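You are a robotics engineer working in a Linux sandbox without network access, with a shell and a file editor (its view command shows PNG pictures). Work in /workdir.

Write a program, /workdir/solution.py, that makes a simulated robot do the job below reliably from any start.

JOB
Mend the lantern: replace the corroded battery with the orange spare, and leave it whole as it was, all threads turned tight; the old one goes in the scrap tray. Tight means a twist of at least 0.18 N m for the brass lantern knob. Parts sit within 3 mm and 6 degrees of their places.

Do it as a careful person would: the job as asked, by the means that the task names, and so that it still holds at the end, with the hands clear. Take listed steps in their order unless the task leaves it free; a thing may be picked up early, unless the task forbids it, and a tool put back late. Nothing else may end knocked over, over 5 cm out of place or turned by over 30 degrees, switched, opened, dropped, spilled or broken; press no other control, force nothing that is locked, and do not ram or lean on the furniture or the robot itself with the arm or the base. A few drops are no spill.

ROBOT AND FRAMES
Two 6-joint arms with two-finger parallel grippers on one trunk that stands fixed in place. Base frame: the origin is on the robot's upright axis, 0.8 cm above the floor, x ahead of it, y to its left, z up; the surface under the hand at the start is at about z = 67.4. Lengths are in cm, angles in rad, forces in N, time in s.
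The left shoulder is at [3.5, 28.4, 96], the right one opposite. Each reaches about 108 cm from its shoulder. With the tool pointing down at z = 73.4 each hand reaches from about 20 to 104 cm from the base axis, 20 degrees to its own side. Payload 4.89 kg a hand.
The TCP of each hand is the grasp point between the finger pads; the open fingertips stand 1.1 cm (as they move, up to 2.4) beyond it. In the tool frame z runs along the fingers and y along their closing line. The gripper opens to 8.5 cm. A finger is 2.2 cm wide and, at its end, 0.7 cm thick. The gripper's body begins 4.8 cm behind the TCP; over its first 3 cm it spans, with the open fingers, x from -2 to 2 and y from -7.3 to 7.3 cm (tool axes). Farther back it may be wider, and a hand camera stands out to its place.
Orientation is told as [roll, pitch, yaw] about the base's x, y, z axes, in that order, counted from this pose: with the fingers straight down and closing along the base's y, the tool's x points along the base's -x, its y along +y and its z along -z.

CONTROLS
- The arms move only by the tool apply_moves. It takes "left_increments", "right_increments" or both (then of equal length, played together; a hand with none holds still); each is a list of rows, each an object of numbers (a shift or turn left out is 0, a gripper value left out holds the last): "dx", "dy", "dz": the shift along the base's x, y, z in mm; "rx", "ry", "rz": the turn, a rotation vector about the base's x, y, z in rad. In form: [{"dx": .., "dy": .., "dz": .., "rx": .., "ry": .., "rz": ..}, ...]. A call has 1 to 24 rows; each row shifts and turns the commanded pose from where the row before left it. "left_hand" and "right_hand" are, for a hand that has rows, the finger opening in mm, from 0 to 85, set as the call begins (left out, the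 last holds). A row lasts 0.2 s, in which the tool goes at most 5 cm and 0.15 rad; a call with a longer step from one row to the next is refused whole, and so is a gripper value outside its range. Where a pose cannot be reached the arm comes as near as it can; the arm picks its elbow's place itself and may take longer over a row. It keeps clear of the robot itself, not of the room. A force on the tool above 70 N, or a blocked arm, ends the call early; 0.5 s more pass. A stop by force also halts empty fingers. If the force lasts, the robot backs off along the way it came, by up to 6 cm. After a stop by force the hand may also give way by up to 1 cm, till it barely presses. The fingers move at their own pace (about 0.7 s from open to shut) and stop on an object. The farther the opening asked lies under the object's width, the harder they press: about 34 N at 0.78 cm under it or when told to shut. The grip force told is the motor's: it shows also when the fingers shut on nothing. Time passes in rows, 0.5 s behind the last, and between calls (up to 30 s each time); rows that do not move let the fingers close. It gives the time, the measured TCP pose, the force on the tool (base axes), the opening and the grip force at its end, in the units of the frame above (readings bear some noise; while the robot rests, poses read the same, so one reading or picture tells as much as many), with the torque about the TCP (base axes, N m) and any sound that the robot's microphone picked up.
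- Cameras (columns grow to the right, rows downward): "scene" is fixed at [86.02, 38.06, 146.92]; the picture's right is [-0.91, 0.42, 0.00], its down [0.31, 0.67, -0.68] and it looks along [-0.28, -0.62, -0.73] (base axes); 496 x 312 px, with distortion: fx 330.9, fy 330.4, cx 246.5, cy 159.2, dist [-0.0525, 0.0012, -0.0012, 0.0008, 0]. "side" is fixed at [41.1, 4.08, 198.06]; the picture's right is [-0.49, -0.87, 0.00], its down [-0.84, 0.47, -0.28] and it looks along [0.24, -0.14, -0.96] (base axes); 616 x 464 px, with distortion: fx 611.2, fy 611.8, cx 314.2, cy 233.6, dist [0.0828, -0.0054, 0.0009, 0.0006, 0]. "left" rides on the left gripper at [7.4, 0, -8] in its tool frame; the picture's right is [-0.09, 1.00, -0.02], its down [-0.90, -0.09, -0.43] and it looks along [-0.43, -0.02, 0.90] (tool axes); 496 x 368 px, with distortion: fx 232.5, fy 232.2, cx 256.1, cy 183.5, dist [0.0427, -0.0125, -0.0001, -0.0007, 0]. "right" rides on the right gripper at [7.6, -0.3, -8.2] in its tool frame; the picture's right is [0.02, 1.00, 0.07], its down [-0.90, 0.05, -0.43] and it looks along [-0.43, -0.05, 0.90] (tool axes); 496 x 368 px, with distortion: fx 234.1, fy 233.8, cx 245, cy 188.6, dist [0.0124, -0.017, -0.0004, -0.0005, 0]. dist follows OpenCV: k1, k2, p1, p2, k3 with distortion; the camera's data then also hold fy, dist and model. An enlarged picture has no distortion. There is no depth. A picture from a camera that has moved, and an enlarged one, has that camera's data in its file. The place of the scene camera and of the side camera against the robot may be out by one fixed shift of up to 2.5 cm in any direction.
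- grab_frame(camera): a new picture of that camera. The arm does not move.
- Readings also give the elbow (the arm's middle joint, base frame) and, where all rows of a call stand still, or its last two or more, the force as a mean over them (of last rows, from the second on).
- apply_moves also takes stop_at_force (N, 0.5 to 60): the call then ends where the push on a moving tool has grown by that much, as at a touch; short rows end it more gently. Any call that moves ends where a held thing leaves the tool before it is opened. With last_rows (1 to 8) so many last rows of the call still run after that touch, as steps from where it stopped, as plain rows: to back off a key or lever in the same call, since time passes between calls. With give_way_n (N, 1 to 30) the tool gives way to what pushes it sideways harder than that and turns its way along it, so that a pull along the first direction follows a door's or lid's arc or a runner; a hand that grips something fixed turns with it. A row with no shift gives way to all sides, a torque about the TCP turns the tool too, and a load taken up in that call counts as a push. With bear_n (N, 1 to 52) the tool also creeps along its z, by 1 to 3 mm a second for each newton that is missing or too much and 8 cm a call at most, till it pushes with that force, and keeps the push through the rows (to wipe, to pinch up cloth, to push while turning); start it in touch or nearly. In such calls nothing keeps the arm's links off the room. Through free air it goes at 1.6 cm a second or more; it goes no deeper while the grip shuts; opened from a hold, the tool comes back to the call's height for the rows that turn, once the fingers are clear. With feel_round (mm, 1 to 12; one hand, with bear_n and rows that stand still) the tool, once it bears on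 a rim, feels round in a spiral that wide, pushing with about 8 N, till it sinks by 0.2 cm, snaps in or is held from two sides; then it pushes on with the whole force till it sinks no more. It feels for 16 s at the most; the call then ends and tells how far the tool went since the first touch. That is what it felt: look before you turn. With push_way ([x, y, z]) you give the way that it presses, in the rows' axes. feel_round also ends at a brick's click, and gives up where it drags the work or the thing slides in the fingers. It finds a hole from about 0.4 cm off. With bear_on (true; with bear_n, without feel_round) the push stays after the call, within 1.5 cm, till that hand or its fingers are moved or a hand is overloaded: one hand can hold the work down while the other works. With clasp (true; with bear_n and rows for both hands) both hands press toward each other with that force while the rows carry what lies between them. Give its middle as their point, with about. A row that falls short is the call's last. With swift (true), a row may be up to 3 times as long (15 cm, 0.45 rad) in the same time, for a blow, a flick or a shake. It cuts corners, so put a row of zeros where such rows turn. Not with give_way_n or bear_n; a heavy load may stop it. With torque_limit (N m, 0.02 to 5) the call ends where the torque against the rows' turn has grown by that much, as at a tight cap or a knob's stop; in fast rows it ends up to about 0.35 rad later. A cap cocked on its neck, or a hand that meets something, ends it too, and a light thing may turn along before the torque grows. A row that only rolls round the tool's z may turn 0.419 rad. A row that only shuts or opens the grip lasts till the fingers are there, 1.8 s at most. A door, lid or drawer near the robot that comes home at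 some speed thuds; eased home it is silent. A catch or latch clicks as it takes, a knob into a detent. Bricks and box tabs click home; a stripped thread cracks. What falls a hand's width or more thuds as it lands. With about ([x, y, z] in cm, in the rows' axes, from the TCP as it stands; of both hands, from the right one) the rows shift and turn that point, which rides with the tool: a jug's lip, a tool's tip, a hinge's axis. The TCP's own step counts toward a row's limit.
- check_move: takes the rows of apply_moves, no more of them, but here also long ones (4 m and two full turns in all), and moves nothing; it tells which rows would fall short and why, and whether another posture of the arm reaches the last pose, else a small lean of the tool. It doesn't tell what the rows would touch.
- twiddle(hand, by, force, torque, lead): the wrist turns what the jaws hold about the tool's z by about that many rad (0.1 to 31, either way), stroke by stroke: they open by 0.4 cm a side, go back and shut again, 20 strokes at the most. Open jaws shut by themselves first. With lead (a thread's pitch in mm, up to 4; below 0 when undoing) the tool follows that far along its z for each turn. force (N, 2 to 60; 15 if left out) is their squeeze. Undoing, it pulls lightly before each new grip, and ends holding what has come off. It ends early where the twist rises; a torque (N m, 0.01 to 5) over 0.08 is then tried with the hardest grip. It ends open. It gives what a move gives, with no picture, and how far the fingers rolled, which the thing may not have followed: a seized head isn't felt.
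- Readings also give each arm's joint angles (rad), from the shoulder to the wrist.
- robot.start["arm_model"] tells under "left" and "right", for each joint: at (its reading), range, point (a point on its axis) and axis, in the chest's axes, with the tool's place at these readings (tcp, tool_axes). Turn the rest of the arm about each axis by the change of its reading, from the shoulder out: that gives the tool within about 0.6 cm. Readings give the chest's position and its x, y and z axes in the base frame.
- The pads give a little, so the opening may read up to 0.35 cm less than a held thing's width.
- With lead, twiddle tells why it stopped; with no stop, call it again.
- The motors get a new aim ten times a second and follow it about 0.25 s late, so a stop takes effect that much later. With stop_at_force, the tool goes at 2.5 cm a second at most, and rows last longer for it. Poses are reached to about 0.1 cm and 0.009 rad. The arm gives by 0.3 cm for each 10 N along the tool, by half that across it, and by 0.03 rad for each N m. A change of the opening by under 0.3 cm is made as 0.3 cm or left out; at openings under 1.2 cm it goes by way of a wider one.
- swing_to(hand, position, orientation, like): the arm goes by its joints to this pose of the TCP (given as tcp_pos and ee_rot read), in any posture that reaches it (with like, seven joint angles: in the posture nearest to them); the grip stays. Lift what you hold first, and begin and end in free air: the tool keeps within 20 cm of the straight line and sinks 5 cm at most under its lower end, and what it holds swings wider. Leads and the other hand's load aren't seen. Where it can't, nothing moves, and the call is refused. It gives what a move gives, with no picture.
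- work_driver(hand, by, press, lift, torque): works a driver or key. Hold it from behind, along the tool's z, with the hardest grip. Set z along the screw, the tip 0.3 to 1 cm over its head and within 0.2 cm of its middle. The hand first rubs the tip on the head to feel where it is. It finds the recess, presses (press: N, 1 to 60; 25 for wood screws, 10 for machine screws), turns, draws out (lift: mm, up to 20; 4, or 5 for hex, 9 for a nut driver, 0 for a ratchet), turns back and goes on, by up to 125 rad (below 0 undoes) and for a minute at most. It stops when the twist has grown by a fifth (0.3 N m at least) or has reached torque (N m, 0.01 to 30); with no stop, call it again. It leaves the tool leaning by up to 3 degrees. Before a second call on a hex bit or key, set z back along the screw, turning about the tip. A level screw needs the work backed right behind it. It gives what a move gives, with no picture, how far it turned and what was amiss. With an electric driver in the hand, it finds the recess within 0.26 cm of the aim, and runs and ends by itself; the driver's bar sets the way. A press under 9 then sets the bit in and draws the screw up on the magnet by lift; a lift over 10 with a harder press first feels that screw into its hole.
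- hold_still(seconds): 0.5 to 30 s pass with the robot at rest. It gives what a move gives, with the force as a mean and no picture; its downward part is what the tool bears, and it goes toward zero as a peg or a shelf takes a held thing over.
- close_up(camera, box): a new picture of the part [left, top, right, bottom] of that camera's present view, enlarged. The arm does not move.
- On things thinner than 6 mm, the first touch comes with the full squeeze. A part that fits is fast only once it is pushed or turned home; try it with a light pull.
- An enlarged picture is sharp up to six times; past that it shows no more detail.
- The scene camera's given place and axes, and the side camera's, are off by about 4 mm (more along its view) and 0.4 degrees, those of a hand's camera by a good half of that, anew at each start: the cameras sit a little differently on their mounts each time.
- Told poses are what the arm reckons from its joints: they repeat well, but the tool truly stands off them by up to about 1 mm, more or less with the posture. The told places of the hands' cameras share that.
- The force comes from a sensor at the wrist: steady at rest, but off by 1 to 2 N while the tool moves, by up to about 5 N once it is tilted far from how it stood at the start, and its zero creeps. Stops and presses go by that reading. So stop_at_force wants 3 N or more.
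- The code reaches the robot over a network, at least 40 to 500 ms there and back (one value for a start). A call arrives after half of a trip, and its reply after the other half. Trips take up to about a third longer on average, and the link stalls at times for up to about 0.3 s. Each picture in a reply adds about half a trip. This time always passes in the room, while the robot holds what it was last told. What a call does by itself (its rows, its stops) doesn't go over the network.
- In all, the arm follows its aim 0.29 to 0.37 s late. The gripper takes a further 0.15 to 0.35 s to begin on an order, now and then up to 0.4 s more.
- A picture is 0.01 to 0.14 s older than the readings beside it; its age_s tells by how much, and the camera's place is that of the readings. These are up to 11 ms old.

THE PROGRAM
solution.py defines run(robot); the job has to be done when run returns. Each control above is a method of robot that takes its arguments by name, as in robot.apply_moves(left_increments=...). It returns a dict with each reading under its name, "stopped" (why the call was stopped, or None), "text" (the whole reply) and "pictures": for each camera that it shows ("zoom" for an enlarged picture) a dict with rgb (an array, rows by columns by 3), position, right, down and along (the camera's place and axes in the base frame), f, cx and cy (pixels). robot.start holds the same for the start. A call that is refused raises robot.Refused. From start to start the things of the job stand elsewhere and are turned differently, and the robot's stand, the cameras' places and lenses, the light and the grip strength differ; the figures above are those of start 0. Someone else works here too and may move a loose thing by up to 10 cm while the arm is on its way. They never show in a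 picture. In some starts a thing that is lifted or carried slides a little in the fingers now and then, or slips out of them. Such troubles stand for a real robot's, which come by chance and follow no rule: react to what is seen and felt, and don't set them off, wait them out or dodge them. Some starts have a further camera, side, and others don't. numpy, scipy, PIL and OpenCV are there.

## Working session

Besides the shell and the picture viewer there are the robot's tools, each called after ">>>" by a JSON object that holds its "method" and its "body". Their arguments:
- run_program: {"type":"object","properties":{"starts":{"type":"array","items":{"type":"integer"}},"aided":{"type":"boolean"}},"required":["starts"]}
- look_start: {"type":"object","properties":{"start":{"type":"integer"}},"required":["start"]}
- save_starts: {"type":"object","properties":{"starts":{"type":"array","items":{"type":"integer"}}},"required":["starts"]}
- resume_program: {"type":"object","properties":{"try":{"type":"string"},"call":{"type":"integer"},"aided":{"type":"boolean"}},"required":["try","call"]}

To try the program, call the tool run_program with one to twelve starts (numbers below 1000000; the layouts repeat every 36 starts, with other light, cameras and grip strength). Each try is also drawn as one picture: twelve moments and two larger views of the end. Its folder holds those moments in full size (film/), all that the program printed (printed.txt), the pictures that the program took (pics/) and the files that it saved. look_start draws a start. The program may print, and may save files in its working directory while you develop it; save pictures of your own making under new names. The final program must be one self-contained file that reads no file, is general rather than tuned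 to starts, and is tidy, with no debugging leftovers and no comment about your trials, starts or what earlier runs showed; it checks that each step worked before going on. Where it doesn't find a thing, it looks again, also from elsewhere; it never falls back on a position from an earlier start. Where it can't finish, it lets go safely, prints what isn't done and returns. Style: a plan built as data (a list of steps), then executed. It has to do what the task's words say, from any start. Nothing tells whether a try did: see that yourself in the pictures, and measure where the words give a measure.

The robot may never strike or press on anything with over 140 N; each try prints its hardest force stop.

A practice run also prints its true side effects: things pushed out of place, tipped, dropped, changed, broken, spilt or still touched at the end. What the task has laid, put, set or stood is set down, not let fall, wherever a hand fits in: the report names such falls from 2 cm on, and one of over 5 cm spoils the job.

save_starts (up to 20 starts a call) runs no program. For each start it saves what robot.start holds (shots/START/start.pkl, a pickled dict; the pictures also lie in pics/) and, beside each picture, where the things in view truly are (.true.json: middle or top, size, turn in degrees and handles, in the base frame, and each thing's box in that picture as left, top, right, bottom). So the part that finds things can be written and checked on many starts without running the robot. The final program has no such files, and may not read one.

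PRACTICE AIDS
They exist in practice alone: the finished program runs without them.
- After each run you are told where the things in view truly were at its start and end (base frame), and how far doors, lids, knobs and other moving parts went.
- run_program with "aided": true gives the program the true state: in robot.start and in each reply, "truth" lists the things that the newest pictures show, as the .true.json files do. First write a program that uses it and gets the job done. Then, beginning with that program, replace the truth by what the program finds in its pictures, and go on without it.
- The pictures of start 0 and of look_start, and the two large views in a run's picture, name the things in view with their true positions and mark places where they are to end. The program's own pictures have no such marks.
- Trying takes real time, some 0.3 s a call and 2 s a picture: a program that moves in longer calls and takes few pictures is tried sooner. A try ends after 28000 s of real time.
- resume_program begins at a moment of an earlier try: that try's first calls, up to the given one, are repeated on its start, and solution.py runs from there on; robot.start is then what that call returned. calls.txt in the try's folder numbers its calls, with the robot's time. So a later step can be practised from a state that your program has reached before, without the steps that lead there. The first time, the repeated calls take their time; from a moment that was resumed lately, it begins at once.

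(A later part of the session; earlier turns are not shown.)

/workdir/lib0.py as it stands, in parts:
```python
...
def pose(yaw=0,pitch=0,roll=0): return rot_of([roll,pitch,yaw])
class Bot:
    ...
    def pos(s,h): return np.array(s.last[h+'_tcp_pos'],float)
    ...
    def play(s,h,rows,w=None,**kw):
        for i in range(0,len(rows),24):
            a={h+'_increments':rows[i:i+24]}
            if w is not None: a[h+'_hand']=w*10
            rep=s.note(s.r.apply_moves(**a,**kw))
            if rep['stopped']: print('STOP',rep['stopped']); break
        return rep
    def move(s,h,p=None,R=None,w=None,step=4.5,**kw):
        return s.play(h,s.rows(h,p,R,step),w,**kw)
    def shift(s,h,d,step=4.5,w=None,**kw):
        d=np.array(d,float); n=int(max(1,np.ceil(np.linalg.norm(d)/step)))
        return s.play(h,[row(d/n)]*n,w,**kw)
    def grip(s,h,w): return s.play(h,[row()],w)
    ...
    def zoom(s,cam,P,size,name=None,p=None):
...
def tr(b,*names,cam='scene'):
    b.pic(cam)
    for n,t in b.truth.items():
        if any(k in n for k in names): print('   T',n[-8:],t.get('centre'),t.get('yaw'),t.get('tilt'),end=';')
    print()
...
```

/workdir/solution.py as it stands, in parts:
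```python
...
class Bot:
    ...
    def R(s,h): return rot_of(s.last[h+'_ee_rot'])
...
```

View /workdir/v/a.png

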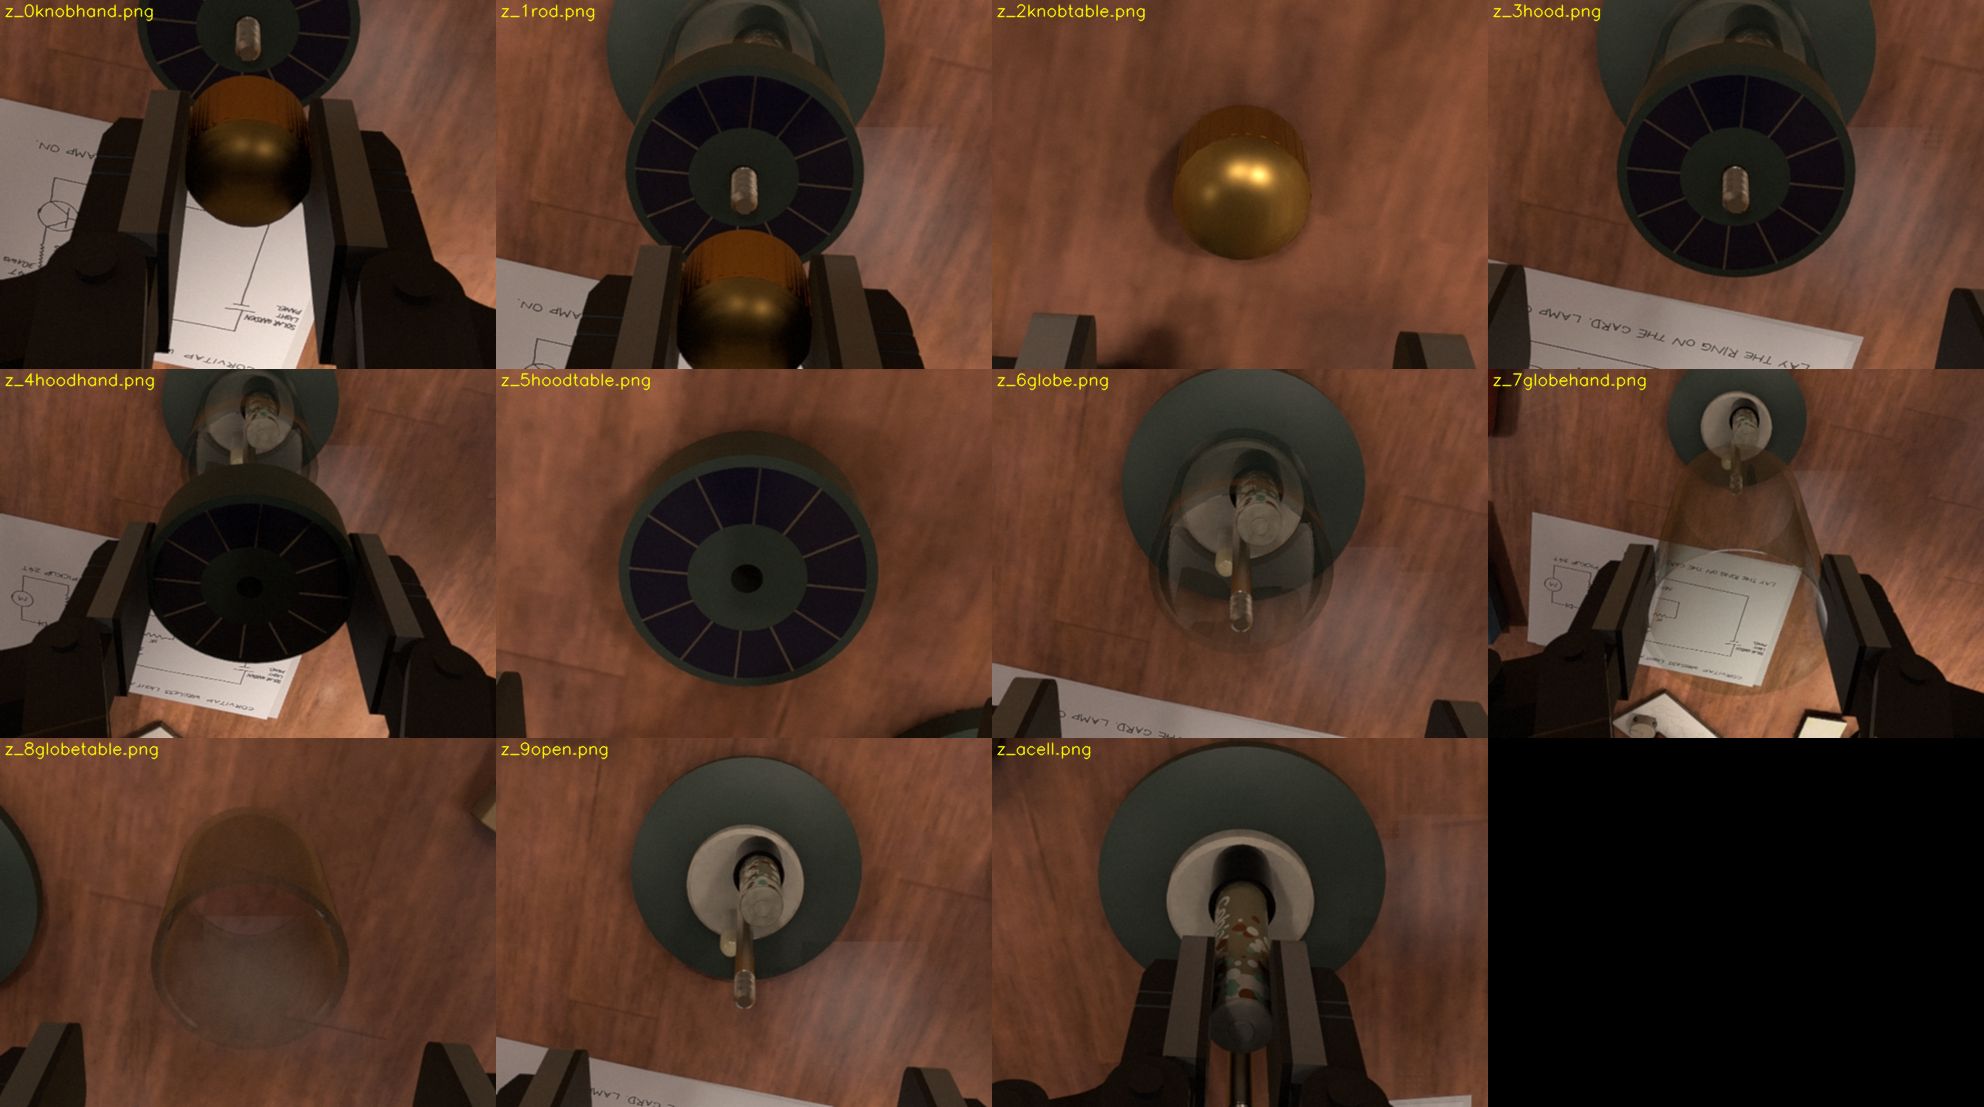

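```bash
cd /workdir && tail -1 runs/007_start0/calls.txt; grep -E "^(set|hood)" runs/007_start0/printed.txt | cut -c1-140
cat >> lib0.py <<'E'
def goto(b,h,P,R=None,w=None,step=4.5,tol=0.06):
    for i in range(4):
        b.move(h,P,R,w=w,step=step)
        if np.linalg.norm((b.pos(h)-P)[:2])<tol: break
def s2(b,h,tag):
    l=b.last; print(tag,l[h+'_tcp_pos'],'F',l[h+'_ft_force'],'Tz',l[h+'_wrist_torque'][2],'w',l[h+'_gripper_width'],l[h+'_gripper_force'],'STOP' if l['stopped'] else '')
E
sed -i "s/if rep\['stopped'\]: print('STOP',rep\['stopped'\]); break/if rep['stopped']: break/" lib0.py
cat > body.py <<'E'
def run(robot):
    b=Bot(robot); h='right'; z0=67.4
    L=np.array([84.7,-15.0,0]); a=np.radians(-20)
    B=np.array([83.5,-14.6,0])
    b.shift(h,[0,0,4]); b.zoom(h,B+[0,0,71.5],5,'z_0sock')
    t=np.array([-np.sin(a),np.cos(a),0]); r=np.array([np.cos(a),np.sin(a),0])
    for n,d,offs in (('t',t,(0,0.12,0.2,0.3,-0.12,-0.2,-0.3)),('r',r,(-0.12,-0.2,-0.6,0.12,0.2))):
      for o in offs:
        goto(b,h,B+o*d+[0,0,77.7]); p=b.pos(h)-B
        b.shift(h,[0,0,-1.6],step=0.2,stop_at_force=6); s2(b,h,'cell %s %.2f'%(n,p@d))
        b.shift(h,[0,0,77.7-b.pos(h)[2]])
    tr(b,'foot','corr')
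    goto(b,h,B+[0,0,77.7]); b.shift(h,[0,0,-3],step=0.2,stop_at_force=6); s2(b,h,'cell in')
    b.grip(h,2.2); b.shift(h,[0,0,10]); tr(b,'foot','corr')
    G=np.array([84.02,-2.98,0])
    goto(b,h,G+[0,0,84],pose(0),w=6.6); goto(b,h,G+[0,0,73.94],step=2); b.grip(h,4.8); s2(b,h,'globe'); b.shift(h,[0,0,13]); goto(b,h,L+[0,0,87]); 
    for o in (0,0.15,0.25,0.4,-0.15,-0.25,0):
        goto(b,h,L+[0,o,76.5],step=2); p=b.pos(h)-L
        b.shift(h,[0,0,-1.6],step=0.2,stop_at_force=5); s2(b,h,'globe %.2f'%(p[1]))
        if o or not b.n: b.shift(h,[0,0,76.5-b.pos(h)[2]])
        b.n=1
    b.grip(h,6.6); b.shift(h,[0,0,8]); tr(b,'foot','globe')
    G=np.array([76.06,-21.96,0])
    goto(b,h,G+[0,0,83],pose(0),w=6.6); goto(b,h,G+[0,0,70.25],step=2); b.grip(h,4.8); s2(b,h,'hood'); b.shift(h,[0,0,12]); goto(b,h,L+[0,0,82.3]); b.n=0
    for o in (0,0.12,0.2,0.3,-0.12,-0.2,-0.3,0):
        goto(b,h,L+[0,o,81.7],step=2); p=b.pos(h)-L
        b.shift(h,[0,0,-4.4],step=0.25,stop_at_force=5); s2(b,h,'hood %.2f'%(p[1]))
        if o or not b.n: b.shift(h,[0,0,81.7-b.pos(h)[2]],step=1)
        b.n=1
    b.grip(h,6.6); b.shift(h,[0,0,8]); tr(b,'foot','hood')
    G=np.array([76.05,-12,0])
    goto(b,h,G+[0,0,83],pose(0),w=3.6); goto(b,h,G+[0,0,70.1],step=2); b.grip(h,0); s2(b,h,'knob'); b.shift(h,[0,0,12]); goto(b,h,L+[0,0,82.3]); b.n=0
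    for o in (0,0.12,0.2,0.3,0.5,-0.12,-0.2,-0.3,0):
        goto(b,h,L+[0,o,81.7],step=2); p=b.pos(h)-L
        b.shift(h,[0,0,-2.4],step=0.2,stop_at_force=5); s2(b,h,'knob %.2f'%(p[1]))
        if o or not b.n: b.shift(h,[0,0,81.7-b.pos(h)[2]],step=1)
        b.n=1
    tr(b,'foot','hood','knob')
E
cat lib0.py body.py > solution.py
```

```text
204 316.2 s close_up
set right t 233.1 p [76.04, -11.96, 70.13] r [0.0, 0.001, 0.002] F [0.0, 0.0, 0.6] T [-0.02, -0.04, 0.02] w 2.16 g 19.5 stop stopped in row 
hood right t 248.3 p [84.71, -15.0, 77.82] r [0.005, -0.009, 0.002] F [0.2, -0.4, 0.0] T [0.01, 0.0, 0.0] w 5.13 g 19.3 stop None
hood right t 249.5 p [84.72, -15.02, 78.04] r [0.005, -0.007, 0.002] F [0.2, -0.5, -0.2] T [0.03, 0.01, -0.01] w 5.13 g 19.6 stop None
hood right t 250.8 p [84.72, -15.0, 78.55] r [0.005, -0.007, 0.002] F [-0.2, 0.5, -0.3] T [-0.09, -0.04, -0.01] w 5.13 g 19.0 stop None
hood right t 253.0 p [84.71, -15.01, 82.62] r [0.005, -0.007, 0.002] F [-0.4, -0.1, -0.8] T [-0.01, -0.08, -0.03] w 5.13 g 18.6 stop None
set right t 260.2 p [76.06, -21.96, 70.25] r [0.005, -0.007, 0.002] F [0.0, -0.2, 1.2] T [0.01, 0.0, -0.01] w 5.13 g 18.9 stop stopped in ro
set right t 290.2 p [84.02, -2.98, 73.94] r [0.002, -0.003, -0.004] F [-0.2, -0.1, -0.3] T [-0.01, -0.06, -0.02] w 5.0 g 1.9 stop stopped in
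```

>>> {"method": "resume_program", "body": {"try": "runs/007_start0", "call": 204, "aided": true}}

```text
start 0: the program ran to its end; ended at 571 s after 156 calls; force stops 0; side effects: gl knob is still touched; picture: runs/008_start0/film.png
truly, at the start (base frame, cm): cast lantern foot middle [84.7, -14.9, 72.9], turned -37.0 degrees; clear lantern globe middle [84.7, -14.9, 72.2], turned -37.0 degrees; solar lantern hood middle [84.7, -14.9, 76.1], turned -37.0 degrees; orange spare middle [79.1, 9.1, 71.0], turned 138.0 degrees; brass lantern knob middle [84.7, -14.9, 78.1], turned 175.0 degrees; corroded battery middle [83.7, -14.2, 72.5], turned -37.0 degrees; scrap top [80.3, -36.1, 67.8], turned -107.0 degrees; spare cell holder middle [80.9, 8.6, 68.7], turned -120.0 degrees; scrap tray middle [80.3, -36.1, 68.5], turned -107.0 degrees
truly, at the end (base frame, cm): cast lantern foot middle [84.6, -14.8, 72.9], turned -20.0 degrees; clear lantern globe middle [84.6, -14.8, 72.2], turned -152.0 degrees; solar lantern hood middle [84.6, -14.8, 76.1], turned -151.0 degrees; orange spare middle [79.1, 9.1, 71.0], turned 138.0 degrees; brass lantern knob middle [84.7, -15.1, 79.3], turned 117.0 degrees; corroded battery middle [83.5, -14.4, 72.5], turned -15.0 degrees; scrap top [80.3, -36.1, 67.8], turned -107.0 degrees; blank sheet middle [101.3, -20.8, 67.4], its own corners [[96.4, -9.3, 67.4], [92.8, -30.0, 67.4], [106.2, -32.3, 67.4], [109.8, -11.6, 67.4]], 100% lying open; circuit drawing middle [101.2, -21.3, 67.5], its own corners [[96.6, -9.6, 67.5], [92.4, -30.3, 67.5], [105.8, -33.0, 67.6], [110.0, -12.4, 67.5]], 100% lying open; scrap tray middle [80.3, -36.1, 68.5], turned -107.0 degrees; spare cell holder middle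 [80.9, 8.6, 68.7], turned -120.0 degrees; tachometer button middle [97.0, -37.1, 70.2], slid to -0.0 (shut 0.0, open 0.2); optical tachometer middle [98.2, -37.0, 68.8], turned -87.0 degrees; white rotor middle [115.3, -22.7, 70.0], turned -151.0 degrees; solar transmitter board middle [116.1, -5.8, 68.1], turned -101.0 degrees; tile-mounted pulse motor middle [117.5, -19.7, 70.6], turned -138.0 degrees
truly, parts that move: tachometer button slides from 0 (shut) to 2 (open) mm: -0 at the start, -0 to -0 on the way, -0 at the end; tester jaw slides from 9 (shut) to 0 (open) mm: 0 at the start, 0 to 0 on the way, 0 at the end; light meter power button slides from 0 (shut) to 2 (open) mm: -0 at the start, -0 to -0 on the way, -0 at the end
3, 75.44] F [0.6, -0.2, 1.0] Tz 0.0 w 1.24 33.5 STOP
   T ern foot [84.6, -15.0, 72.9] -20.0 0;   T  battery [83.5, -14.6, 72.5] -20.0 0;
globe [84.02, -2.97, 73.9] F [-0.1, -0.4, 0.5] Tz -0.01 w 5.0 19.4 
globe 0.02 [84.73, -14.97, 75.25] F [-0.2, -0.4, 1.7] Tz 0.0 w 5.0 18.8 STOP
globe 0.12 [84.74, -14.9, 75.26] F [-0.2, -0.6, 0.5] Tz -0.02 w 5.0 19.2 STOP
globe 0.25 [84.75, -14.79, 75.27] F [-0.3, -0.4, 0.0] Tz 0.0 w 5.0 19.0 STOP
globe 0.45 [84.75, -14.55, 75.72] F [-0.5, -0.2, -0.5] Tz -0.02 w 5.0 19.3 STOP
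globe -0.16 [84.67, -15.09, 76.04] F [0.2, 0.1, 0.5] Tz -0.01 w 5.0 18.9 STOP
globe -0.23 [84.7, -15.25, 76.06] F [-0.4, 0.2, 0.6] Tz 0.0 w 5.0 18.9 STOP
globe -0.02 [84.7, -14.98, 75.27] F [0.3, 0.9, 0.5] Tz 0.01 w 5.0 18.5 STOP
   T ern foot [84.7, -14.9, 72.9] -20.0 0;   T rn globe [84.7, -15.0, 72.2] -153.0 0;
hood [76.06, -21.98, 70.23] F [-0.6, 0.3, 0.0] Tz -0.01 w 5.13 19.3 
hood 0.01 [84.73, -14.96, 77.84] F [0.2, 0.2, 0.3] Tz 0.01 w 5.13 18.8 STOP
hood 0.13 [84.77, -14.84, 77.83] F [0.1, 0.0, 1.4] Tz -0.01 w 5.13 19.1 STOP
hood 0.25 [84.75, -14.81, 79.38] F [0.1, -0.1, 1.0] Tz 0.0 w 5.13 19.1 STOP
hood 0.32 [84.72, -14.71, 81.03] F [-0.1, 0.1, -0.4] Tz -0.02 w 5.13 19.4 STOP
hood -0.16 [84.77, -15.16, 81.22] F [0.0, 0.1, 1.0] Tz 0.0 w 5.13 19.4 STOP
hood -0.16 [84.79, -15.17, 81.23] F [-0.3, 0.3, 0.4] Tz -0.01 w 5.13 19.1 STOP
hood -0.34 [84.71, -15.32, 81.21] F [0.2, 0.4, 0.8] Tz -0.01 w 5.13 18.7 STOP
hood -0.01 [84.76, -14.98, 77.83] F [-0.5, -0.1, 1.1] Tz -0.01 w 5.13 19.0 STOP
   T ern foot [84.7, -14.9, 72.9] -20.0 0;   T ern hood [84.7, -15.0, 76.1] -153.0 0;
knob [76.06, -11.96, 70.06] F [0.0, 0.3, 0.5] Tz 0.0 w 2.16 32.9 
knob 0.04 [84.72, -15.0, 80.3] F [-0.3, 1.2, 0.9] Tz -0.01 w 2.16 34.1 STOP
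knob 0.11 [84.77, -14.95, 80.85] F [-0.4, 0.3, -1.0] Tz -0.02 w 2.16 34.0 STOP
knob 0.20 [84.71, -14.8, 80.89] F [-0.3, 0.1, -0.9] Tz -0.02 w 2.16 34.0 STOP
knob 0.26 [84.69, -14.75, 80.31] F [0.4, -0.1, 0.3] Tz 0.01 w 2.16 33.4 STOP
knob 0.46 [84.78, -14.52, 81.04] F [-0.3, -0.1, 1.0] Tz 0.0 w 2.16 33.3 STOP
knob -0.11 [84.68, -15.12, 81.04] F [0.1, 0.1, 1.0] Tz 0.0 w 2.16 33.8 STOP
knob -0.21 [84.63, -15.2, 81.06] F [-0.3, -0.2, 0.4] Tz 0.0 w 2.16 33.7 STOP
knob -0.32 [84.7, -15.32, 81.06] F [0.4, 0.2, 0.7] Tz -0.02 w 2.16 33.9 STOP
knob -0.02 [84.67, -15.03, 81.06] F [-0.1, 0.6, 0.3] Tz -0.01 w 2.16 33.6 STOP
   T ern foot [84.6, -14.8, 72.9] -20.0 0;   T ern hood [84.6, -14.8, 76.1] -151.0 0;   T ern knob [84.7, -15.1, 79.3] 117.0 0;
```

```bash
cd /workdir; d=$(ls -d runs/* | tail -1); echo $d; head -26 $d/printed.txt
```

```text
runs/008_start0
cell t -0.00 [83.49, -14.63, 76.11] F [-0.5, -0.1, 0.3] Tz -0.01 w 1.24 33.5 
cell t 0.12 [83.53, -14.52, 76.12] F [-0.3, -0.6, 0.0] Tz -0.01 w 1.24 33.8 
cell t 0.18 [83.55, -14.51, 76.1] F [-0.5, -0.5, 0.0] Tz 0.0 w 1.24 33.9 
cell t 0.32 [83.6, -14.27, 77.08] F [-0.1, -0.1, 0.4] Tz -0.01 w 1.24 34.2 STOP
cell t -0.17 [83.45, -14.73, 77.09] F [0.0, 0.2, 0.5] Tz -0.01 w 1.24 34.0 STOP
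cell t -0.16 [83.47, -14.76, 77.1] F [-0.6, -0.1, 1.3] Tz -0.03 w 1.24 33.8 STOP
cell t -0.28 [83.38, -14.9, 77.1] F [-0.3, 0.2, 0.5] Tz 0.02 w 1.24 33.2 STOP
cell r -0.08 [83.48, -14.58, 76.07] F [-0.2, 0.1, 0.2] Tz -0.01 w 1.24 33.8 
cell r -0.15 [83.34, -14.53, 76.12] F [0.1, -0.2, -0.2] Tz -0.01 w 1.24 33.9 
cell r -0.62 [82.9, -14.38, 77.11] F [0.1, 0.0, 0.6] Tz 0.01 w 1.24 33.4 STOP
cell r 0.11 [83.64, -14.59, 77.09] F [0.1, -0.1, 0.5] Tz -0.01 w 1.24 34.4 STOP
cell r 0.19 [83.68, -14.72, 77.09] F [0.4, -0.3, 0.8] Tz -0.02 w 1.24 33.9 STOP
   T ern foot [84.5, -15.0, 72.9] -20.0 0;   T  battery [83.7, -14.7, 74.7] -20.0 0;
cell in [83.52, -14.63, 75.44] F [0.6, -0.2, 1.0] Tz 0.0 w 1.24 33.5 STOP
   T ern foot [84.6, -15.0, 72.9] -20.0 0;   T  battery [83.5, -14.6, 72.5] -20.0 0;
globe [84.02, -2.97, 73.9] F [-0.1, -0.4, 0.5] Tz -0.01 w 5.0 19.4 
globe 0.02 [84.73, -14.97, 75.25] F [-0.2, -0.4, 1.7] Tz 0.0 w 5.0 18.8 STOP
globe 0.12 [84.74, -14.9, 75.26] F [-0.2, -0.6, 0.5] Tz -0.02 w 5.0 19.2 STOP
globe 0.25 [84.75, -14.79, 75.27] F [-0.3, -0.4, 0.0] Tz 0.0 w 5.0 19.0 STOP
globe 0.45 [84.75, -14.55, 75.72] F [-0.5, -0.2, -0.5] Tz -0.02 w 5.0 19.3 STOP
globe -0.16 [84.67, -15.09, 76.04] F [0.2, 0.1, 0.5] Tz -0.01 w 5.0 18.9 STOP
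globe -0.23 [84.7, -15.25, 76.06] F [-0.4, 0.2, 0.6] Tz 0.0 w 5.0 18.9 STOP
globe -0.02 [84.7, -14.98, 75.27] F [0.3, 0.9, 0.5] Tz 0.01 w 5.0 18.5 STOP
   T ern foot [84.7, -14.9, 72.9] -20.0 0;   T rn globe [84.7, -15.0, 72.2] -153.0 0;
hood [76.06, -21.98, 70.23] F [-0.6, 0.3, 0.0] Tz -0.01 w 5.13 19.3 
hood 0.01 [84.73, -14.96, 77.84] F [0.2, 0.2, 0.3] Tz 0.01 w 5.13 18.8 STOP
```

```bash
cd /workdir
python3 - <<'E'
import pickle
for s in range(0,20,3):
    d=pickle.load(open(f'/workdir/shots/{s}/start.pkl','rb')); print(d['left_joint angles'],d['right_joint angles'],d['left_ee_rot'],[ (d['pictures'][h]['f'],d['pictures'][h]['rgb'].shape[:2],list(d['pictures'][h]['along'].round(2))) for h in ('left',)])
E
cat > core.py <<'E'
"""Mends the lantern: swaps its corroded battery for the orange spare and closes it up again.

Lengths are in cm, angles in rad, forces in N and torques in N m, in the base frame.
A tool's attitude is a yaw about the upright and a lean about the fingers' closing line.
"""
from dataclasses import dataclass, field

import cv2
import numpy as np
from scipy import ndimage
from scipy.optimize import least_squares
from scipy.spatial.transform import Rotation

UP = np.array([0.0, 0.0, 1.0])
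WIDE_OPEN = 8.5
ROLL_LIMIT = 2.85


class Trouble(Exception):
    """A step did not work."""


def attitude(yaw, lean=0.0):
    """The tool's axes as columns; a positive lean swings the fingers away from the camera's side."""
    return Rotation.from_euler("yz", [-lean, yaw]).as_matrix() @ np.diag([-1.0, 1.0, -1.0])


def heading(angle):
    return np.array([np.cos(angle), np.sin(angle), 0.0])


def wrap(angle):
    return (angle + np.pi) % (2 * np.pi) - np.pi


def at_height(point, z):
    return np.array([point[0], point[1], z], float)


def apart(a, b):
    """Distance in plan."""
    return np.linalg.norm(np.asarray(a)[..., :2] - np.asarray(b)[..., :2], axis=-1)


def tip_reach(opening):
    """How far the fingertips stand beyond the TCP: they swing on links 5.7 cm long."""
    return np.sqrt(5.7 ** 2 - (opening / 2 - 0.65) ** 2) - 3.3


# ---------------------------------------------------------------- arms

class Arm:
    """One arm with its gripper and camera. It keeps track of the pose last commanded."""

    def __init__(self, robot, side, readings):
        self.robot, self.side, self.readings = robot, side, readings
        self.aim, self.aim_axes = self.position, self.axes
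        self.yaw, self.lean = self.read("ee_rot")[2], 0.0
        self.lens = robot.start["pictures"][side]
        self.mount = (self.lens["position"] - self.position) @ self.axes
        self.mount_axes = self.axes.T @ np.column_stack([self.lens[k] for k in ("right", "down", "along")])
        self.mount_error = np.zeros(6)
        model = robot.start["arm_model"][side]
        joints, pivots = np.array(model["point"]), np.array(model["axis"])
        self.base = np.array(robot.start["chest position"]) + joints[0] @ np.array(robot.start["chest axes"])
        self.span = sum(np.linalg.norm(np.cross(joints[a] - joints[b], pivots[1])) for a, b in ((3, 1), (4, 3)))
        self.side_offset = (joints[5] - joints[0]) @ pivots[1]
        self.wrist_link = abs((joints[6] - joints[5]) @ pivots[5])
        self.tool_length = abs((model["tcp"] - joints[5]) @ pivots[6])

    def read(self, name):
        return np.array(self.readings[f"{self.side}_{name}"], float)

    @property
    def position(self):
        return self.read("tcp_pos")

    @property
    def axes(self):
        return Rotation.from_euler("xyz", self.read("ee_rot")).as_matrix() @ attitude(0.0)

    @property
    def opening(self):
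        return float(self.read("gripper_width"))

    @property
    def push(self):
        """The upward force on the tool."""
        return self.read("ft_force")[2]

    @property
    def twist(self):
        """The torque on the tool about the upright: positive while it tightens."""
        return self.read("wrist_torque")[2]

    def bearing(self, point):
        """The direction of the arm's plane with the wrist over this point."""
        x, y = (point - self.base)[:2]
        return np.arctan2(y, x) - np.arcsin(self.side_offset / np.hypot(x, y))

    def slack(self, point, yaw=None, lean=0.0):
        """How much farther the arm could stretch in this pose; negative when it is out of reach."""
        axes = attitude(self.bearing(point) if yaw is None else yaw, lean)
        wrist = point - self.tool_length * axes[:, 2]
        bearing = self.bearing(wrist)
        across = heading(bearing + np.pi / 2)
        link = np.cross(axes[:, 2], across)
        link /= np.linalg.norm(link)
        roll = np.arctan2(-link @ axes[:, 1], -link @ axes[:, 0])
        if yaw is not None and (abs(roll) > ROLL_LIMIT + 0.05 or abs(yaw - bearing - roll) > 1.5):
            return -99.0
        return self.span - np.linalg.norm(wrist - self.side_offset * across - self.wrist_link * link - self.base)

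    def rows_to(self, point=None, yaw=None, lean=None, pace=4.0, turn_pace=0.4):
        """Rows that lead straight from the commanded pose to a new one, which becomes the commanded pose."""
        start = np.r_[self.aim, self.yaw, self.lean]
        goal = np.r_[self.aim if point is None else point,
                     self.yaw if yaw is None else yaw, self.lean if lean is None else lean]
        way = goal - start
        rows = []
        if not np.allclose(self.aim_axes, attitude(self.yaw, self.lean)):
            turn = Rotation.from_matrix(attitude(self.yaw, self.lean) @ self.aim_axes.T).as_rotvec()
            count = int(np.linalg.norm(turn) / 0.14) + 1
            rows = [np.r_[0.0, 0.0, 0.0, turn / count]] * count
            self.aim_axes = attitude(self.yaw, self.lean)
        if way[:3].any() or start[4] or goal[4]:
            turn_pace = min(turn_pace, 0.14)
        count = int(max(np.linalg.norm(way[:3]) / pace, np.linalg.norm(way[3:]) / turn_pace)) + 1
        for pose in np.linspace(start, goal, count + 1)[1:]:
            axes = attitude(*pose[3:])
            rows.append(np.r_[10 * way[:3] / count, Rotation.from_matrix(axes @ self.aim_axes.T).as_rotvec()])
            self.aim_axes = axes
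        self.aim, self.yaw, self.lean = goal[:3], goal[3], goal[4]
        return rows

    def play(self, rows, opening=None, **stops):
        """Sets the fingers, then runs the rows. Tells whether one of the stops asked for ended them."""
        if opening is not None:
            rows = still(1) + rows
        for first in range(0, len(rows), 24):
            call = {f"{self.side}_increments": [dict(zip(("dx", "dy", "dz", "rx", "ry", "rz"), map(float, row)))
                                                for row in rows[first:first + 24]]}
            if opening is not None and first == 0:
                call[f"{self.side}_hand"] = float(10 * np.clip(opening, 0.0, WIDE_OPEN))
            reply = self.robot.apply_moves(**call, **stops)
            self.readings.update(reply)
            if reply["stopped"]:
                self.resume(reply["stopped"])
                if not stops:
                    raise Trouble(f"the {self.side} arm was stopped: {reply['stopped']}")
                return True
        return False

    def resume(self, why):
        """Takes up the commanded pose where a stop has left it."""
        if "on the row's line" in why:
            self.aim = at_height(self.aim, self.position[2])
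            return
        self.aim, self.aim_axes = self.position, self.axes
        _, pitch, yaw = self.read("ee_rot")
        model = self.robot.start["arm_model"][self.side]
        rolled = self.bearing(self.aim) + self.read("joint angles")[6] * np.sign(model["axis"][6][2])
        self.yaw = rolled + wrap(yaw - rolled)
        self.lean = -pitch if abs(pitch) > 0.03 else 0.0

    def go(self, point=None, yaw=None, lean=None, opening=None, pace=4.0):
        self.play(self.rows_to(point, yaw, lean, pace), opening)
        if np.linalg.norm(self.position - self.aim) > 1.5:
            self.resume("fell short")
            raise Trouble(f"the {self.side} arm fell short of its aim")

    def trim(self, lever=np.zeros(3), within=0.05):
        """Takes up the joints' play, till the point `lever` of the tool is over its commanded place."""
        for _ in range(4):
            miss = self.aim + self.aim_axes @ lever - self.position - self.axes @ lever
            if np.hypot(*miss[:2]) < within:
                return
            self.play([np.r_[8 * miss, 0.0, 0.0, 0.0]])

    def grip(self, opening):
        self.play([], opening)

    def feel_down(self, z, force=4.0, pace=0.2):
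        """Sinks to the height z at most. Tells whether it touched something on the way."""
        return self.play(self.rows_to(at_height(self.aim, z), pace=pace), stop_at_force=force)

    def shoot(self, box):
        reply = self.robot.close_up(camera=self.side, box=[int(round(edge)) for edge in box])
        return View(reply["pictures"]["zoom"], self)

    def look(self, point, size):
        """An enlarged picture, `size` high at the point, as nearly centred on it as the camera allows."""
        x, y, depth = ((point - self.position) @ self.axes - self.mount) @ self.mount_axes
        frame = np.array(self.lens["rgb"].shape[1::-1], float)
        half = frame / 2 * np.clip(size * self.lens["f"] / depth / frame[1], 1 / 6, 1.0)
        middle = np.array([x, y]) * self.lens["f"] / depth + [self.lens["cx"], self.lens["cy"]]
        middle = np.clip(middle, half, frame - half)
        return self.shoot(np.r_[middle - half, middle + half])


def still(count):
    return [np.zeros(6)] * count


E
cat > view0.py <<'E'
class View:
    def __init__(self,pic,arm):
        import pickle
        rec=dict(pic=pic,side=arm.side,position=arm.position,axes=arm.axes,opening=arm.opening,truth=dict(TRUTH),tag=TAG[0])
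        pickle.dump(rec,open('v%03d_%s.pkl'%(CNT[0],TAG[0]),'wb')); CNT[0]+=1
TAG=['']; CNT=[0]; TRUTH={}
class Spy:
    def __init__(s,r):
        s.r=r; s.start=r.start; s.Refused=r.Refused; s.note(r.start)
    def note(s,rep):
        for t in rep.get('truth',[]): TRUTH[t['name']]=t
        extra=[l for l in rep['text'].split('\n') if not l.startswith(('left','right','chest','clock')) and 'as much as was asked' not in l and 'zoom' not in l]
        if extra and 'left_tcp_pos' in rep: print('   !!',rep.get('clock'),extra)
        return rep
    def __getattr__(s,n):
        f=getattr(s.r,n)
        return lambda **k: s.note(f(**k))
E
cat > aided.py <<'E'
N=dict(foot='cast lantern foot',knob='brass lantern knob',hood='solar lantern hood',globe='clear lantern globe',old='corroded battery',spare='orange spare')
def base(n):
    t=TRUTH[N[n]]; return np.array([t['centre'][0],t['centre'][1],t['foot_top_z'][0]])
def hgt(n): return TRUTH[N[n]]['size'][2]
def wid(n): return TRUTH[N[n]]['size'][0]-0.06
def say(*names):
    print('   T',' | '.join('%s %s y%s t%s'%(n,TRUTH[N[n]]['centre'],TRUTH[N[n]]['yaw'],TRUTH[N[n]]['tilt']) for n in names))
def run(robot):
    robot=Spy(robot); rd=dict(robot.start)
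    arms={s:Arm(robot,s,rd) for s in ('left','right')}; L,R=arms['left'],arms['right']
    def look(a,tag,p,size): TAG[0]=tag; a.look(p,size)
    def rest(a): a.go(at_height(a.aim,max(a.aim[2],z0+17))); a.go(np.array([48,48 if a is L else -48,z0+30]),0.,0.)
    TAG[0]='survey'
    for a,ys in ((L,(12,29,46)),(R,(-5,-22,-39))):
        if a is L: R.go(np.array([60,-39,108.]),0,0.12)
        for y in ys:
            a.go(np.array([72,y,108.]),0.,0.12); a.shoot([98,0,398,222])
    z0=base('foot')[2]; k=hgt('foot')/11
    W=max(arms.values(),key=lambda a:a.slack(base('foot')+18*UP)); O=L if W is R else R
    print('W',W.side,W.slack(base('foot')+18*UP),'k',k); say('foot','spare')
    rest(O)
    b=W.bearing(base('foot'))
    for dy,off,z in ((0,-5,21),(-2.1,0,17.5),(0,0,17.5),(1.6,6,18),(2.1,0,17.5)):
        c=base('foot'); W.go(c+off*heading(b+dy)+z*UP,b+dy,0.); look(W,'cal',c+6.5*UP,14)
    c=base('foot'); W.go(c+17.5*UP); W.go(yaw=b-2.8); W.go(c+(9.7*k+3)*UP); look(W,'cal',c+7.5*UP,13)
    W.go(c+(9.7*k+3.3)*UP,opening=3.3); W.feel_down(z0+9.7*k+1.5); top=W.position[2]-tip_reach(3.3); print('hood top',top,TRUTH[N['hood']]['foot_top_z'])
    zk=top+0.5+tip_reach(2.2); W.go(at_height(c,zk)); W.trim()
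    W.play(still(3)); f0=W.push
    for i in range(12):
        z=zk+0.09*i; press=0.7 if i==0 else 0.3
        W.play(W.rows_to(at_height(c,z-press))+still(1)+W.rows_to(yaw=b+2.79),opening=0); p1=W.push; z1=W.position[2]; t1=W.twist
        W.play(W.rows_to(at_height(c,z1+0.25))+still(2)); print('undo',i,'press %.1f tw %.2f z %.2f pull %.1f dz %.2f'%(p1-f0,t1,z1-top,W.push-f0,W.position[2]-z1),TRUTH[N['foot']]['yaw'],TRUTH[N['hood']]['yaw'])
        if W.push-f0>-2.0:
            W.play(W.rows_to(at_height(c,z1+0.55))+still(2))
            if W.push-f0>-2.0: break
        W.go(at_height(c,z1)); W.play(W.rows_to(yaw=b-2.8)+W.rows_to(at_height(c,z+0.09)),opening=3.2)
    say('foot','knob')
    H={}
    def inhand(a,n,tag):
        look(a,'hand_%s_%s'%(n,tag),a.position+a.axes@H['off']+hgt(n)*0.6*UP,{'knob':5,'hood':8,'globe':11}.get(n,7))
        t=TRUTH[N[n]]; print('  hand',n,tag,((t['centre']-a.position)@a.axes).round(2),'tilt',t['tilt'],'w',a.opening,'t',rd['clock'])
        if a.opening<wid(n)-0.3 or np.linalg.norm(t['centre']-a.position)>6:
            a.play(still(5),8.5); look(a,'lost',np.array(t['centre']),25); say(n,'foot'); raise Trouble('lost '+n)
    def tcp(a,B,yaw=None,lean=None): return B-attitude(a.yaw if yaw is None else yaw,a.lean if lean is None else lean)@H['off']
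    H['off']=np.array([0,0,z1-(base('knob')[2]-0.55)])
    tray=np.array(TRUTH['scrap']['top']); used=[]
    u=(base('spare')-tray)*[1,1,0]; u/=np.linalg.norm(u); v=np.array([u[1],-u[0],0])
    def spot(arms_):
        best=None
        for s in np.arange(-30,30,1.):
            for t in np.arange(-6,8,1.):
                p=base('foot')+s*u+t*v
                m=min([apart(p,base('foot'))-11,apart(p,base('spare'))-11,apart(p,tray)-12]+[apart(p,q)-8.5 for q in used]+[a.slack(p+12*UP,a.bearing(p),l)-1.5 for a,l in arms_])
                sc=min(m,0)*10-apart(p,base('foot'))
                if best is None or sc>best[0]: best=(sc,p)
        used.append(best[1]); return best[1]
    def clear_yaw(a,p,skip):
        best=None
        for yaw in a.bearing(p)+np.arange(-2.7,2.8,0.15):
            A=attitude(yaw); pts=[(p+A@np.array(q),r) for q,r in (((7.5,0,-8.5),3),((0,5.3,-6),2.3),((0,-5.3,-6),2.3),((0,4.5,-2),1.7),((0,-4.5,-2),1.7),((0,3.3,1.2),1.2),((0,-3.3,1.2),1.2))]
            m=3
            for n,r in (('foot',2.7),('knob',1.2),('hood',2.7),('globe',2.7),('spare',0.7)):
                if n==skip: continue
                for q,rr in pts: m=min(m,np.hypot(max(0,apart(q,base(n))-r),max(0,q[2]-base(n)[2]-hgt(n)))-rr)
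            sc=m-0.2*abs(yaw-a.yaw)
            if best is None or sc>best[0]: best=(sc,yaw)
        return best[1]
    parked={}
    def park(a,n,p,yaw=None):
        inhand(a,n,'a')
        a.go(tcp(a,at_height(a.aim+a.aim_axes@H['off'],z0+(11*k+0.8 if n!='spare' else 8))),pace=1.2); inhand(a,n,'b')
        if yaw is None: yaw=clear_yaw(a,tcp(a,p),n)
        zz=(a.aim+a.aim_axes@H['off'])[2]
        a.play(a.rows_to(tcp(a,at_height(p,zz),yaw),yaw)+a.rows_to(tcp(a,p+1.0*UP))); inhand(a,n,'c')
        hit=a.feel_down(a.aim[2]-1.6,3.0,0.15); print('  set',n,hit,'%.2f'%((a.position+a.axes@H['off'])[2]-z0))
        a.play(a.rows_to(a.aim+7*UP,pace=2),opening=wid(n)+1.4); a.grip(8.5); look(a,'table_%s_set'%n,p+hgt(n)/2*UP,12 if n=='globe' else 9); parked[n]=a.yaw; say(n,'foot')
    def pick(a,n,depth,yaw,lean=0.):
        a.go(at_height(a.aim,max(a.aim[2],z0+15)))
        for i in range(3):
            B=base(n); A=attitude(yaw,lean); g=B+(hgt(n)-depth+0.8)*UP-A[:,2]*(tip_reach(wid(n))-0.8)
            a.play(a.rows_to(at_height(g,max(z0+15,g[2]+7)),yaw,lean)+a.rows_to(g+7*UP),opening=8.5)
            onl=apart(B,base('foot'))<3
            look(a,'pick_%s_%s'%(n,'lantern' if onl else 'table'),base('foot')+5.5*UP if onl else B+hgt(n)/2*UP,14 if onl else 12 if n=='globe' else 9)
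            if apart(B,base(n))<0.15: break
            print('MOVED',n,B,base(n))
        a.go(g+(depth+0.5)*UP,opening=wid(n)+(1.4 if wid(n)>2 else 1.0)); a.feel_down(g[2],5,0.5); a.trim(); a.grip(wid(n)-0.8)
        H['off']=(B-a.position)@a.axes
    def fit(a,n,seat,entry,yaw):
        inhand(a,n,'a')
        zz=z0+11*k+(3 if n=='knob' else 0.8)
        a.play(a.rows_to(tcp(a,at_height(a.aim+a.aim_axes@H['off'],zz)),pace=2)+a.rows_to(tcp(a,at_height(seat(),zz),yaw),yaw))
        look(a,'fit_%s'%n,base('foot')+4*UP,13); inhand(a,n,'b')
        S=seat()
        if n in('globe','spare','knob'): a.go(tcp(a,S+(entry+0.6)*UP),pace=2); inhand(a,n,'c')
        for d in ((0,0),(.15,0),(-.15,0),(0,.15),(0,-.15)):
            a.go(tcp(a,S+[d[0],d[1],entry+0.5])); a.trim(H['off'])
            hit=a.feel_down(a.aim[2]-entry-1.1,6,0.25); e=(a.position+a.axes@H['off'])[2]-S[2]; print('  fit',n,hit,'%.2f'%e)
            if e<0.3: break
    def release(a,n):
        a.play(a.rows_to(at_height(a.aim,z0+17),pace=2),opening=wid(n)+1.0); a.grip(8.5); look(a,'done_'+n,base('foot')+5.5*UP,14); say(n,'foot')
    park(W,'knob',spot([(W,0)]))
    yh=b+0.7; pick(W,'hood',1.35*k,yh); park(W,'hood',spot([(W,0)]))
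    pick(W,'globe',2.4,yh); park(W,'globe',spot([(W,0)]))
    def cell_yaw():
        ang=np.radians(TRUTH[N['foot']]['yaw']); y=b+wrap(ang-b)
        return y if abs(y-b)<2.8 else y-np.pi*np.sign(y-b)
    pick(W,'old',2.2,cell_yaw()); a=W
    def tray_pose(a):
        tray=np.array(TRUTH['scrap']['top']); best=None
        for yaw in a.bearing(tray)+np.arange(-3.1,3.11,0.1):
            B=tray-2*heading(yaw)+0.5*UP; p=tcp(a,B,yaw,-0.85); s=min(a.slack(p,yaw,-0.85),a.slack(p+12*UP,yaw,-0.85))
            sc=min(s,1.5)*10+min(apart(p+8*heading(yaw),base('foot')),16)+min(apart(p+6*heading(yaw),base('globe')),13)+abs(yaw-a.bearing(tray))
            if best is None or sc>best[0]: best=(sc,s,p,yaw)
        return best[1:]
    if tray_pose(W)[0]<1:
        print('relay old'); park(W,'old',spot([(W,0),(O,0)])); used.pop(); rest(W); a=O; pick(O,'old',2.2,clear_yaw(O,base('old')+5*UP,'old'))
    inhand(a,'old','a'); a.go(at_height(a.aim,z0+16.5),pace=1.5); inhand(a,'old','b')
    if a is W: look(a,'empty',base('foot')+3*UP,12)
    s,p,yaw=tray_pose(a); print('tray slack',s,yaw)
    a.play(a.rows_to(a.aim-4*heading(a.bearing(a.aim))+3*UP)+a.rows_to(yaw=yaw)); a.go(at_height(p,z0+17),yaw,-0.85); look(a,'tray',tray,25)
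    a.go(p+1.2*UP); print('  tray',a.feel_down(p[2]-1,3,0.15),a.position-p); a.play(still(2)+a.rows_to(at_height(a.aim,z0+18),pace=2),opening=3); look(a,'tray_done',tray,25); say('old')
    q=a.aim.copy()
    while a.slack(q)<3: q-=heading(a.bearing(q))
    a.go(q,lean=0.); a.go(yaw=a.bearing(q))
    if a is O: rest(O)
    if W.slack(base('spare')+16*UP)<1:
        S=max(arms.values(),key=lambda a:a.slack(base('spare')+12*UP)); lean=0.
        while S.slack(base('spare')+14*UP,S.bearing(base('spare')),lean)<1.5: lean+=0.1
        print('relay spare',S.side,lean)
        if S is not W: rest(W)
        pick(S,'spare',2.2,S.bearing(base('spare')) if lean else clear_yaw(S,base('spare')+5*UP,'spare'),lean); p=spot([(W,0),(S,lean)]); park(S,'spare',p,S.bearing(p) if lean else None)
        if S is not W: rest(S)
    pick(W,'spare',2.2,clear_yaw(W,base('spare')+5*UP,'spare'))
    fit(W,'spare',lambda: base('foot')+2.6*k*UP-1.22*wid('foot')/8.94*heading(np.radians(TRUTH[N['foot']]['yaw'])),1.66*k,cell_yaw()); release(W,'spare')
    pick(W,'globe',2.4,parked['globe']); fit(W,'globe',lambda: base('foot')+1.4*k*UP,0.8*k,yh); release(W,'globe')
    pick(W,'hood',1.35*k,parked['hood']); fit(W,'hood',lambda: base('foot')+7.6*k*UP,3.4*k,yh); release(W,'hood')
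    pick(W,'knob',hgt('knob')-0.5,parked['knob']); fit(W,'knob',lambda: base('foot')+10.25*k*UP,0.75*k,b+2.79)
    c=at_height(W.aim,z0); z=W.position[2]; W.play(still(3)); t0=W.twist
    for i in range(12):
        W.play(W.rows_to(at_height(c,z-0.4)),opening=0)
        hit=W.play(W.rows_to(yaw=b-2.8),torque_limit=0.09); z=W.position[2]
        print('do',i,hit,'yaw %.2f press %.1f tw %.2f z %.2f'%(W.yaw-b,W.push,W.twist,z-top),TRUTH[N['foot']]['yaw'],TRUTH[N['hood']]['yaw'],TRUTH[N['knob']]['tilt'])
        tw=W.twist
        W.go(at_height(c,z)); z=max(z,zk); c=base('foot'); W.play(W.rows_to(yaw=b+2.79)+W.rows_to(at_height(c,z)),opening=3.2)
        if hit and tw>0.05: break
    W.play(still(4)); t0=W.twist
    W.play(W.rows_to(at_height(c,z-0.85),pace=0.3),opening=0)
    for i in range(14):
        W.play(W.rows_to(yaw=W.yaw-0.15)+still(3)); print('  tight tw %.2f push %.1f z %.2f'%(W.twist-t0,W.push,W.position[2]-top),TRUTH[N['foot']]['yaw'],TRUTH[N['knob']]['yaw'])
        if W.twist-t0>0.28: break
    W.play(still(1),3.2); W.go(at_height(c,z0+17),opening=8.5); look(W,'done_knob',base('foot')+6.5*UP,14); say('foot','hood','globe','knob','spare','old'); rest(W)
E
cat core.py view0.py aided.py > solution.py
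```

```text
[0.182, 0.175, 0.0, 1.768, 1.943, 1.569, 0.182] [-0.267, 0.028, 0.0, 1.758, 1.784, 1.571, -0.267] [-0.002, 0.0, 0.0] [(232.5, (368, 496), [np.float64(0.43), np.float64(-0.02), np.float64(-0.9)])]
[-0.414, 0.047, 0.0, 1.777, 1.826, 1.571, -0.419] [0.342, 0.531, 0.0, 1.353, 1.883, 1.571, 0.34] [0.0, 0.0, -0.005] [(251.3, (368, 496), [np.float64(0.42), np.float64(-0.03), np.float64(-0.91)])]
[-0.115, 0.337, 0.0, 1.634, 1.97, 1.571, -0.115] [0.12, 0.19, 0.0, 1.855, 2.044, 1.571, 0.12] [0.0, 0.0, 0.0] [(201.3, (368, 496), [np.float64(0.39), np.float64(-0.06), np.float64(-0.92)])]
[0.161, 0.258, 0.0, 1.435, 1.693, 1.571, 0.159] [-0.016, 0.106, 0.0, 1.546, 1.653, 1.571, -0.014] [0.0, 0.0, -0.002] [(241.1, (368, 496), [np.float64(0.4), np.float64(-0.01), np.float64(-0.92)])]
[-0.257, 0.199, 0.0, 1.51, 1.709, 1.571, -0.257] [0.169, 0.225, 0.0, 1.642, 1.868, 1.571, 0.171] [0.0, 0.0, 0.0] [(195.6, (368, 496), [np.float64(0.46), np.float64(0.01), np.float64(-0.89)])]
[0.017, 0.318, 0.0, 1.468, 1.785, 1.571, 0.017] [0.284, 0.176, 0.0, 1.745, 1.92, 1.571, 0.284] [0.0, 0.0, 0.0] [(250.6, (368, 496), [np.float64(0.44), np.float64(-0.01), np.float64(-0.9)])]
[-0.077, 0.372, 0.0, 1.564, 1.936, 1.571, -0.077] [0.131, 0.464, 0.0, 1.456, 1.922, 1.571, 0.131] [0.0, 0.0, 0.0] [(220.8, (368, 496), [np.float64(0.48), np.float64(0.02), np.float64(-0.88)])]
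```

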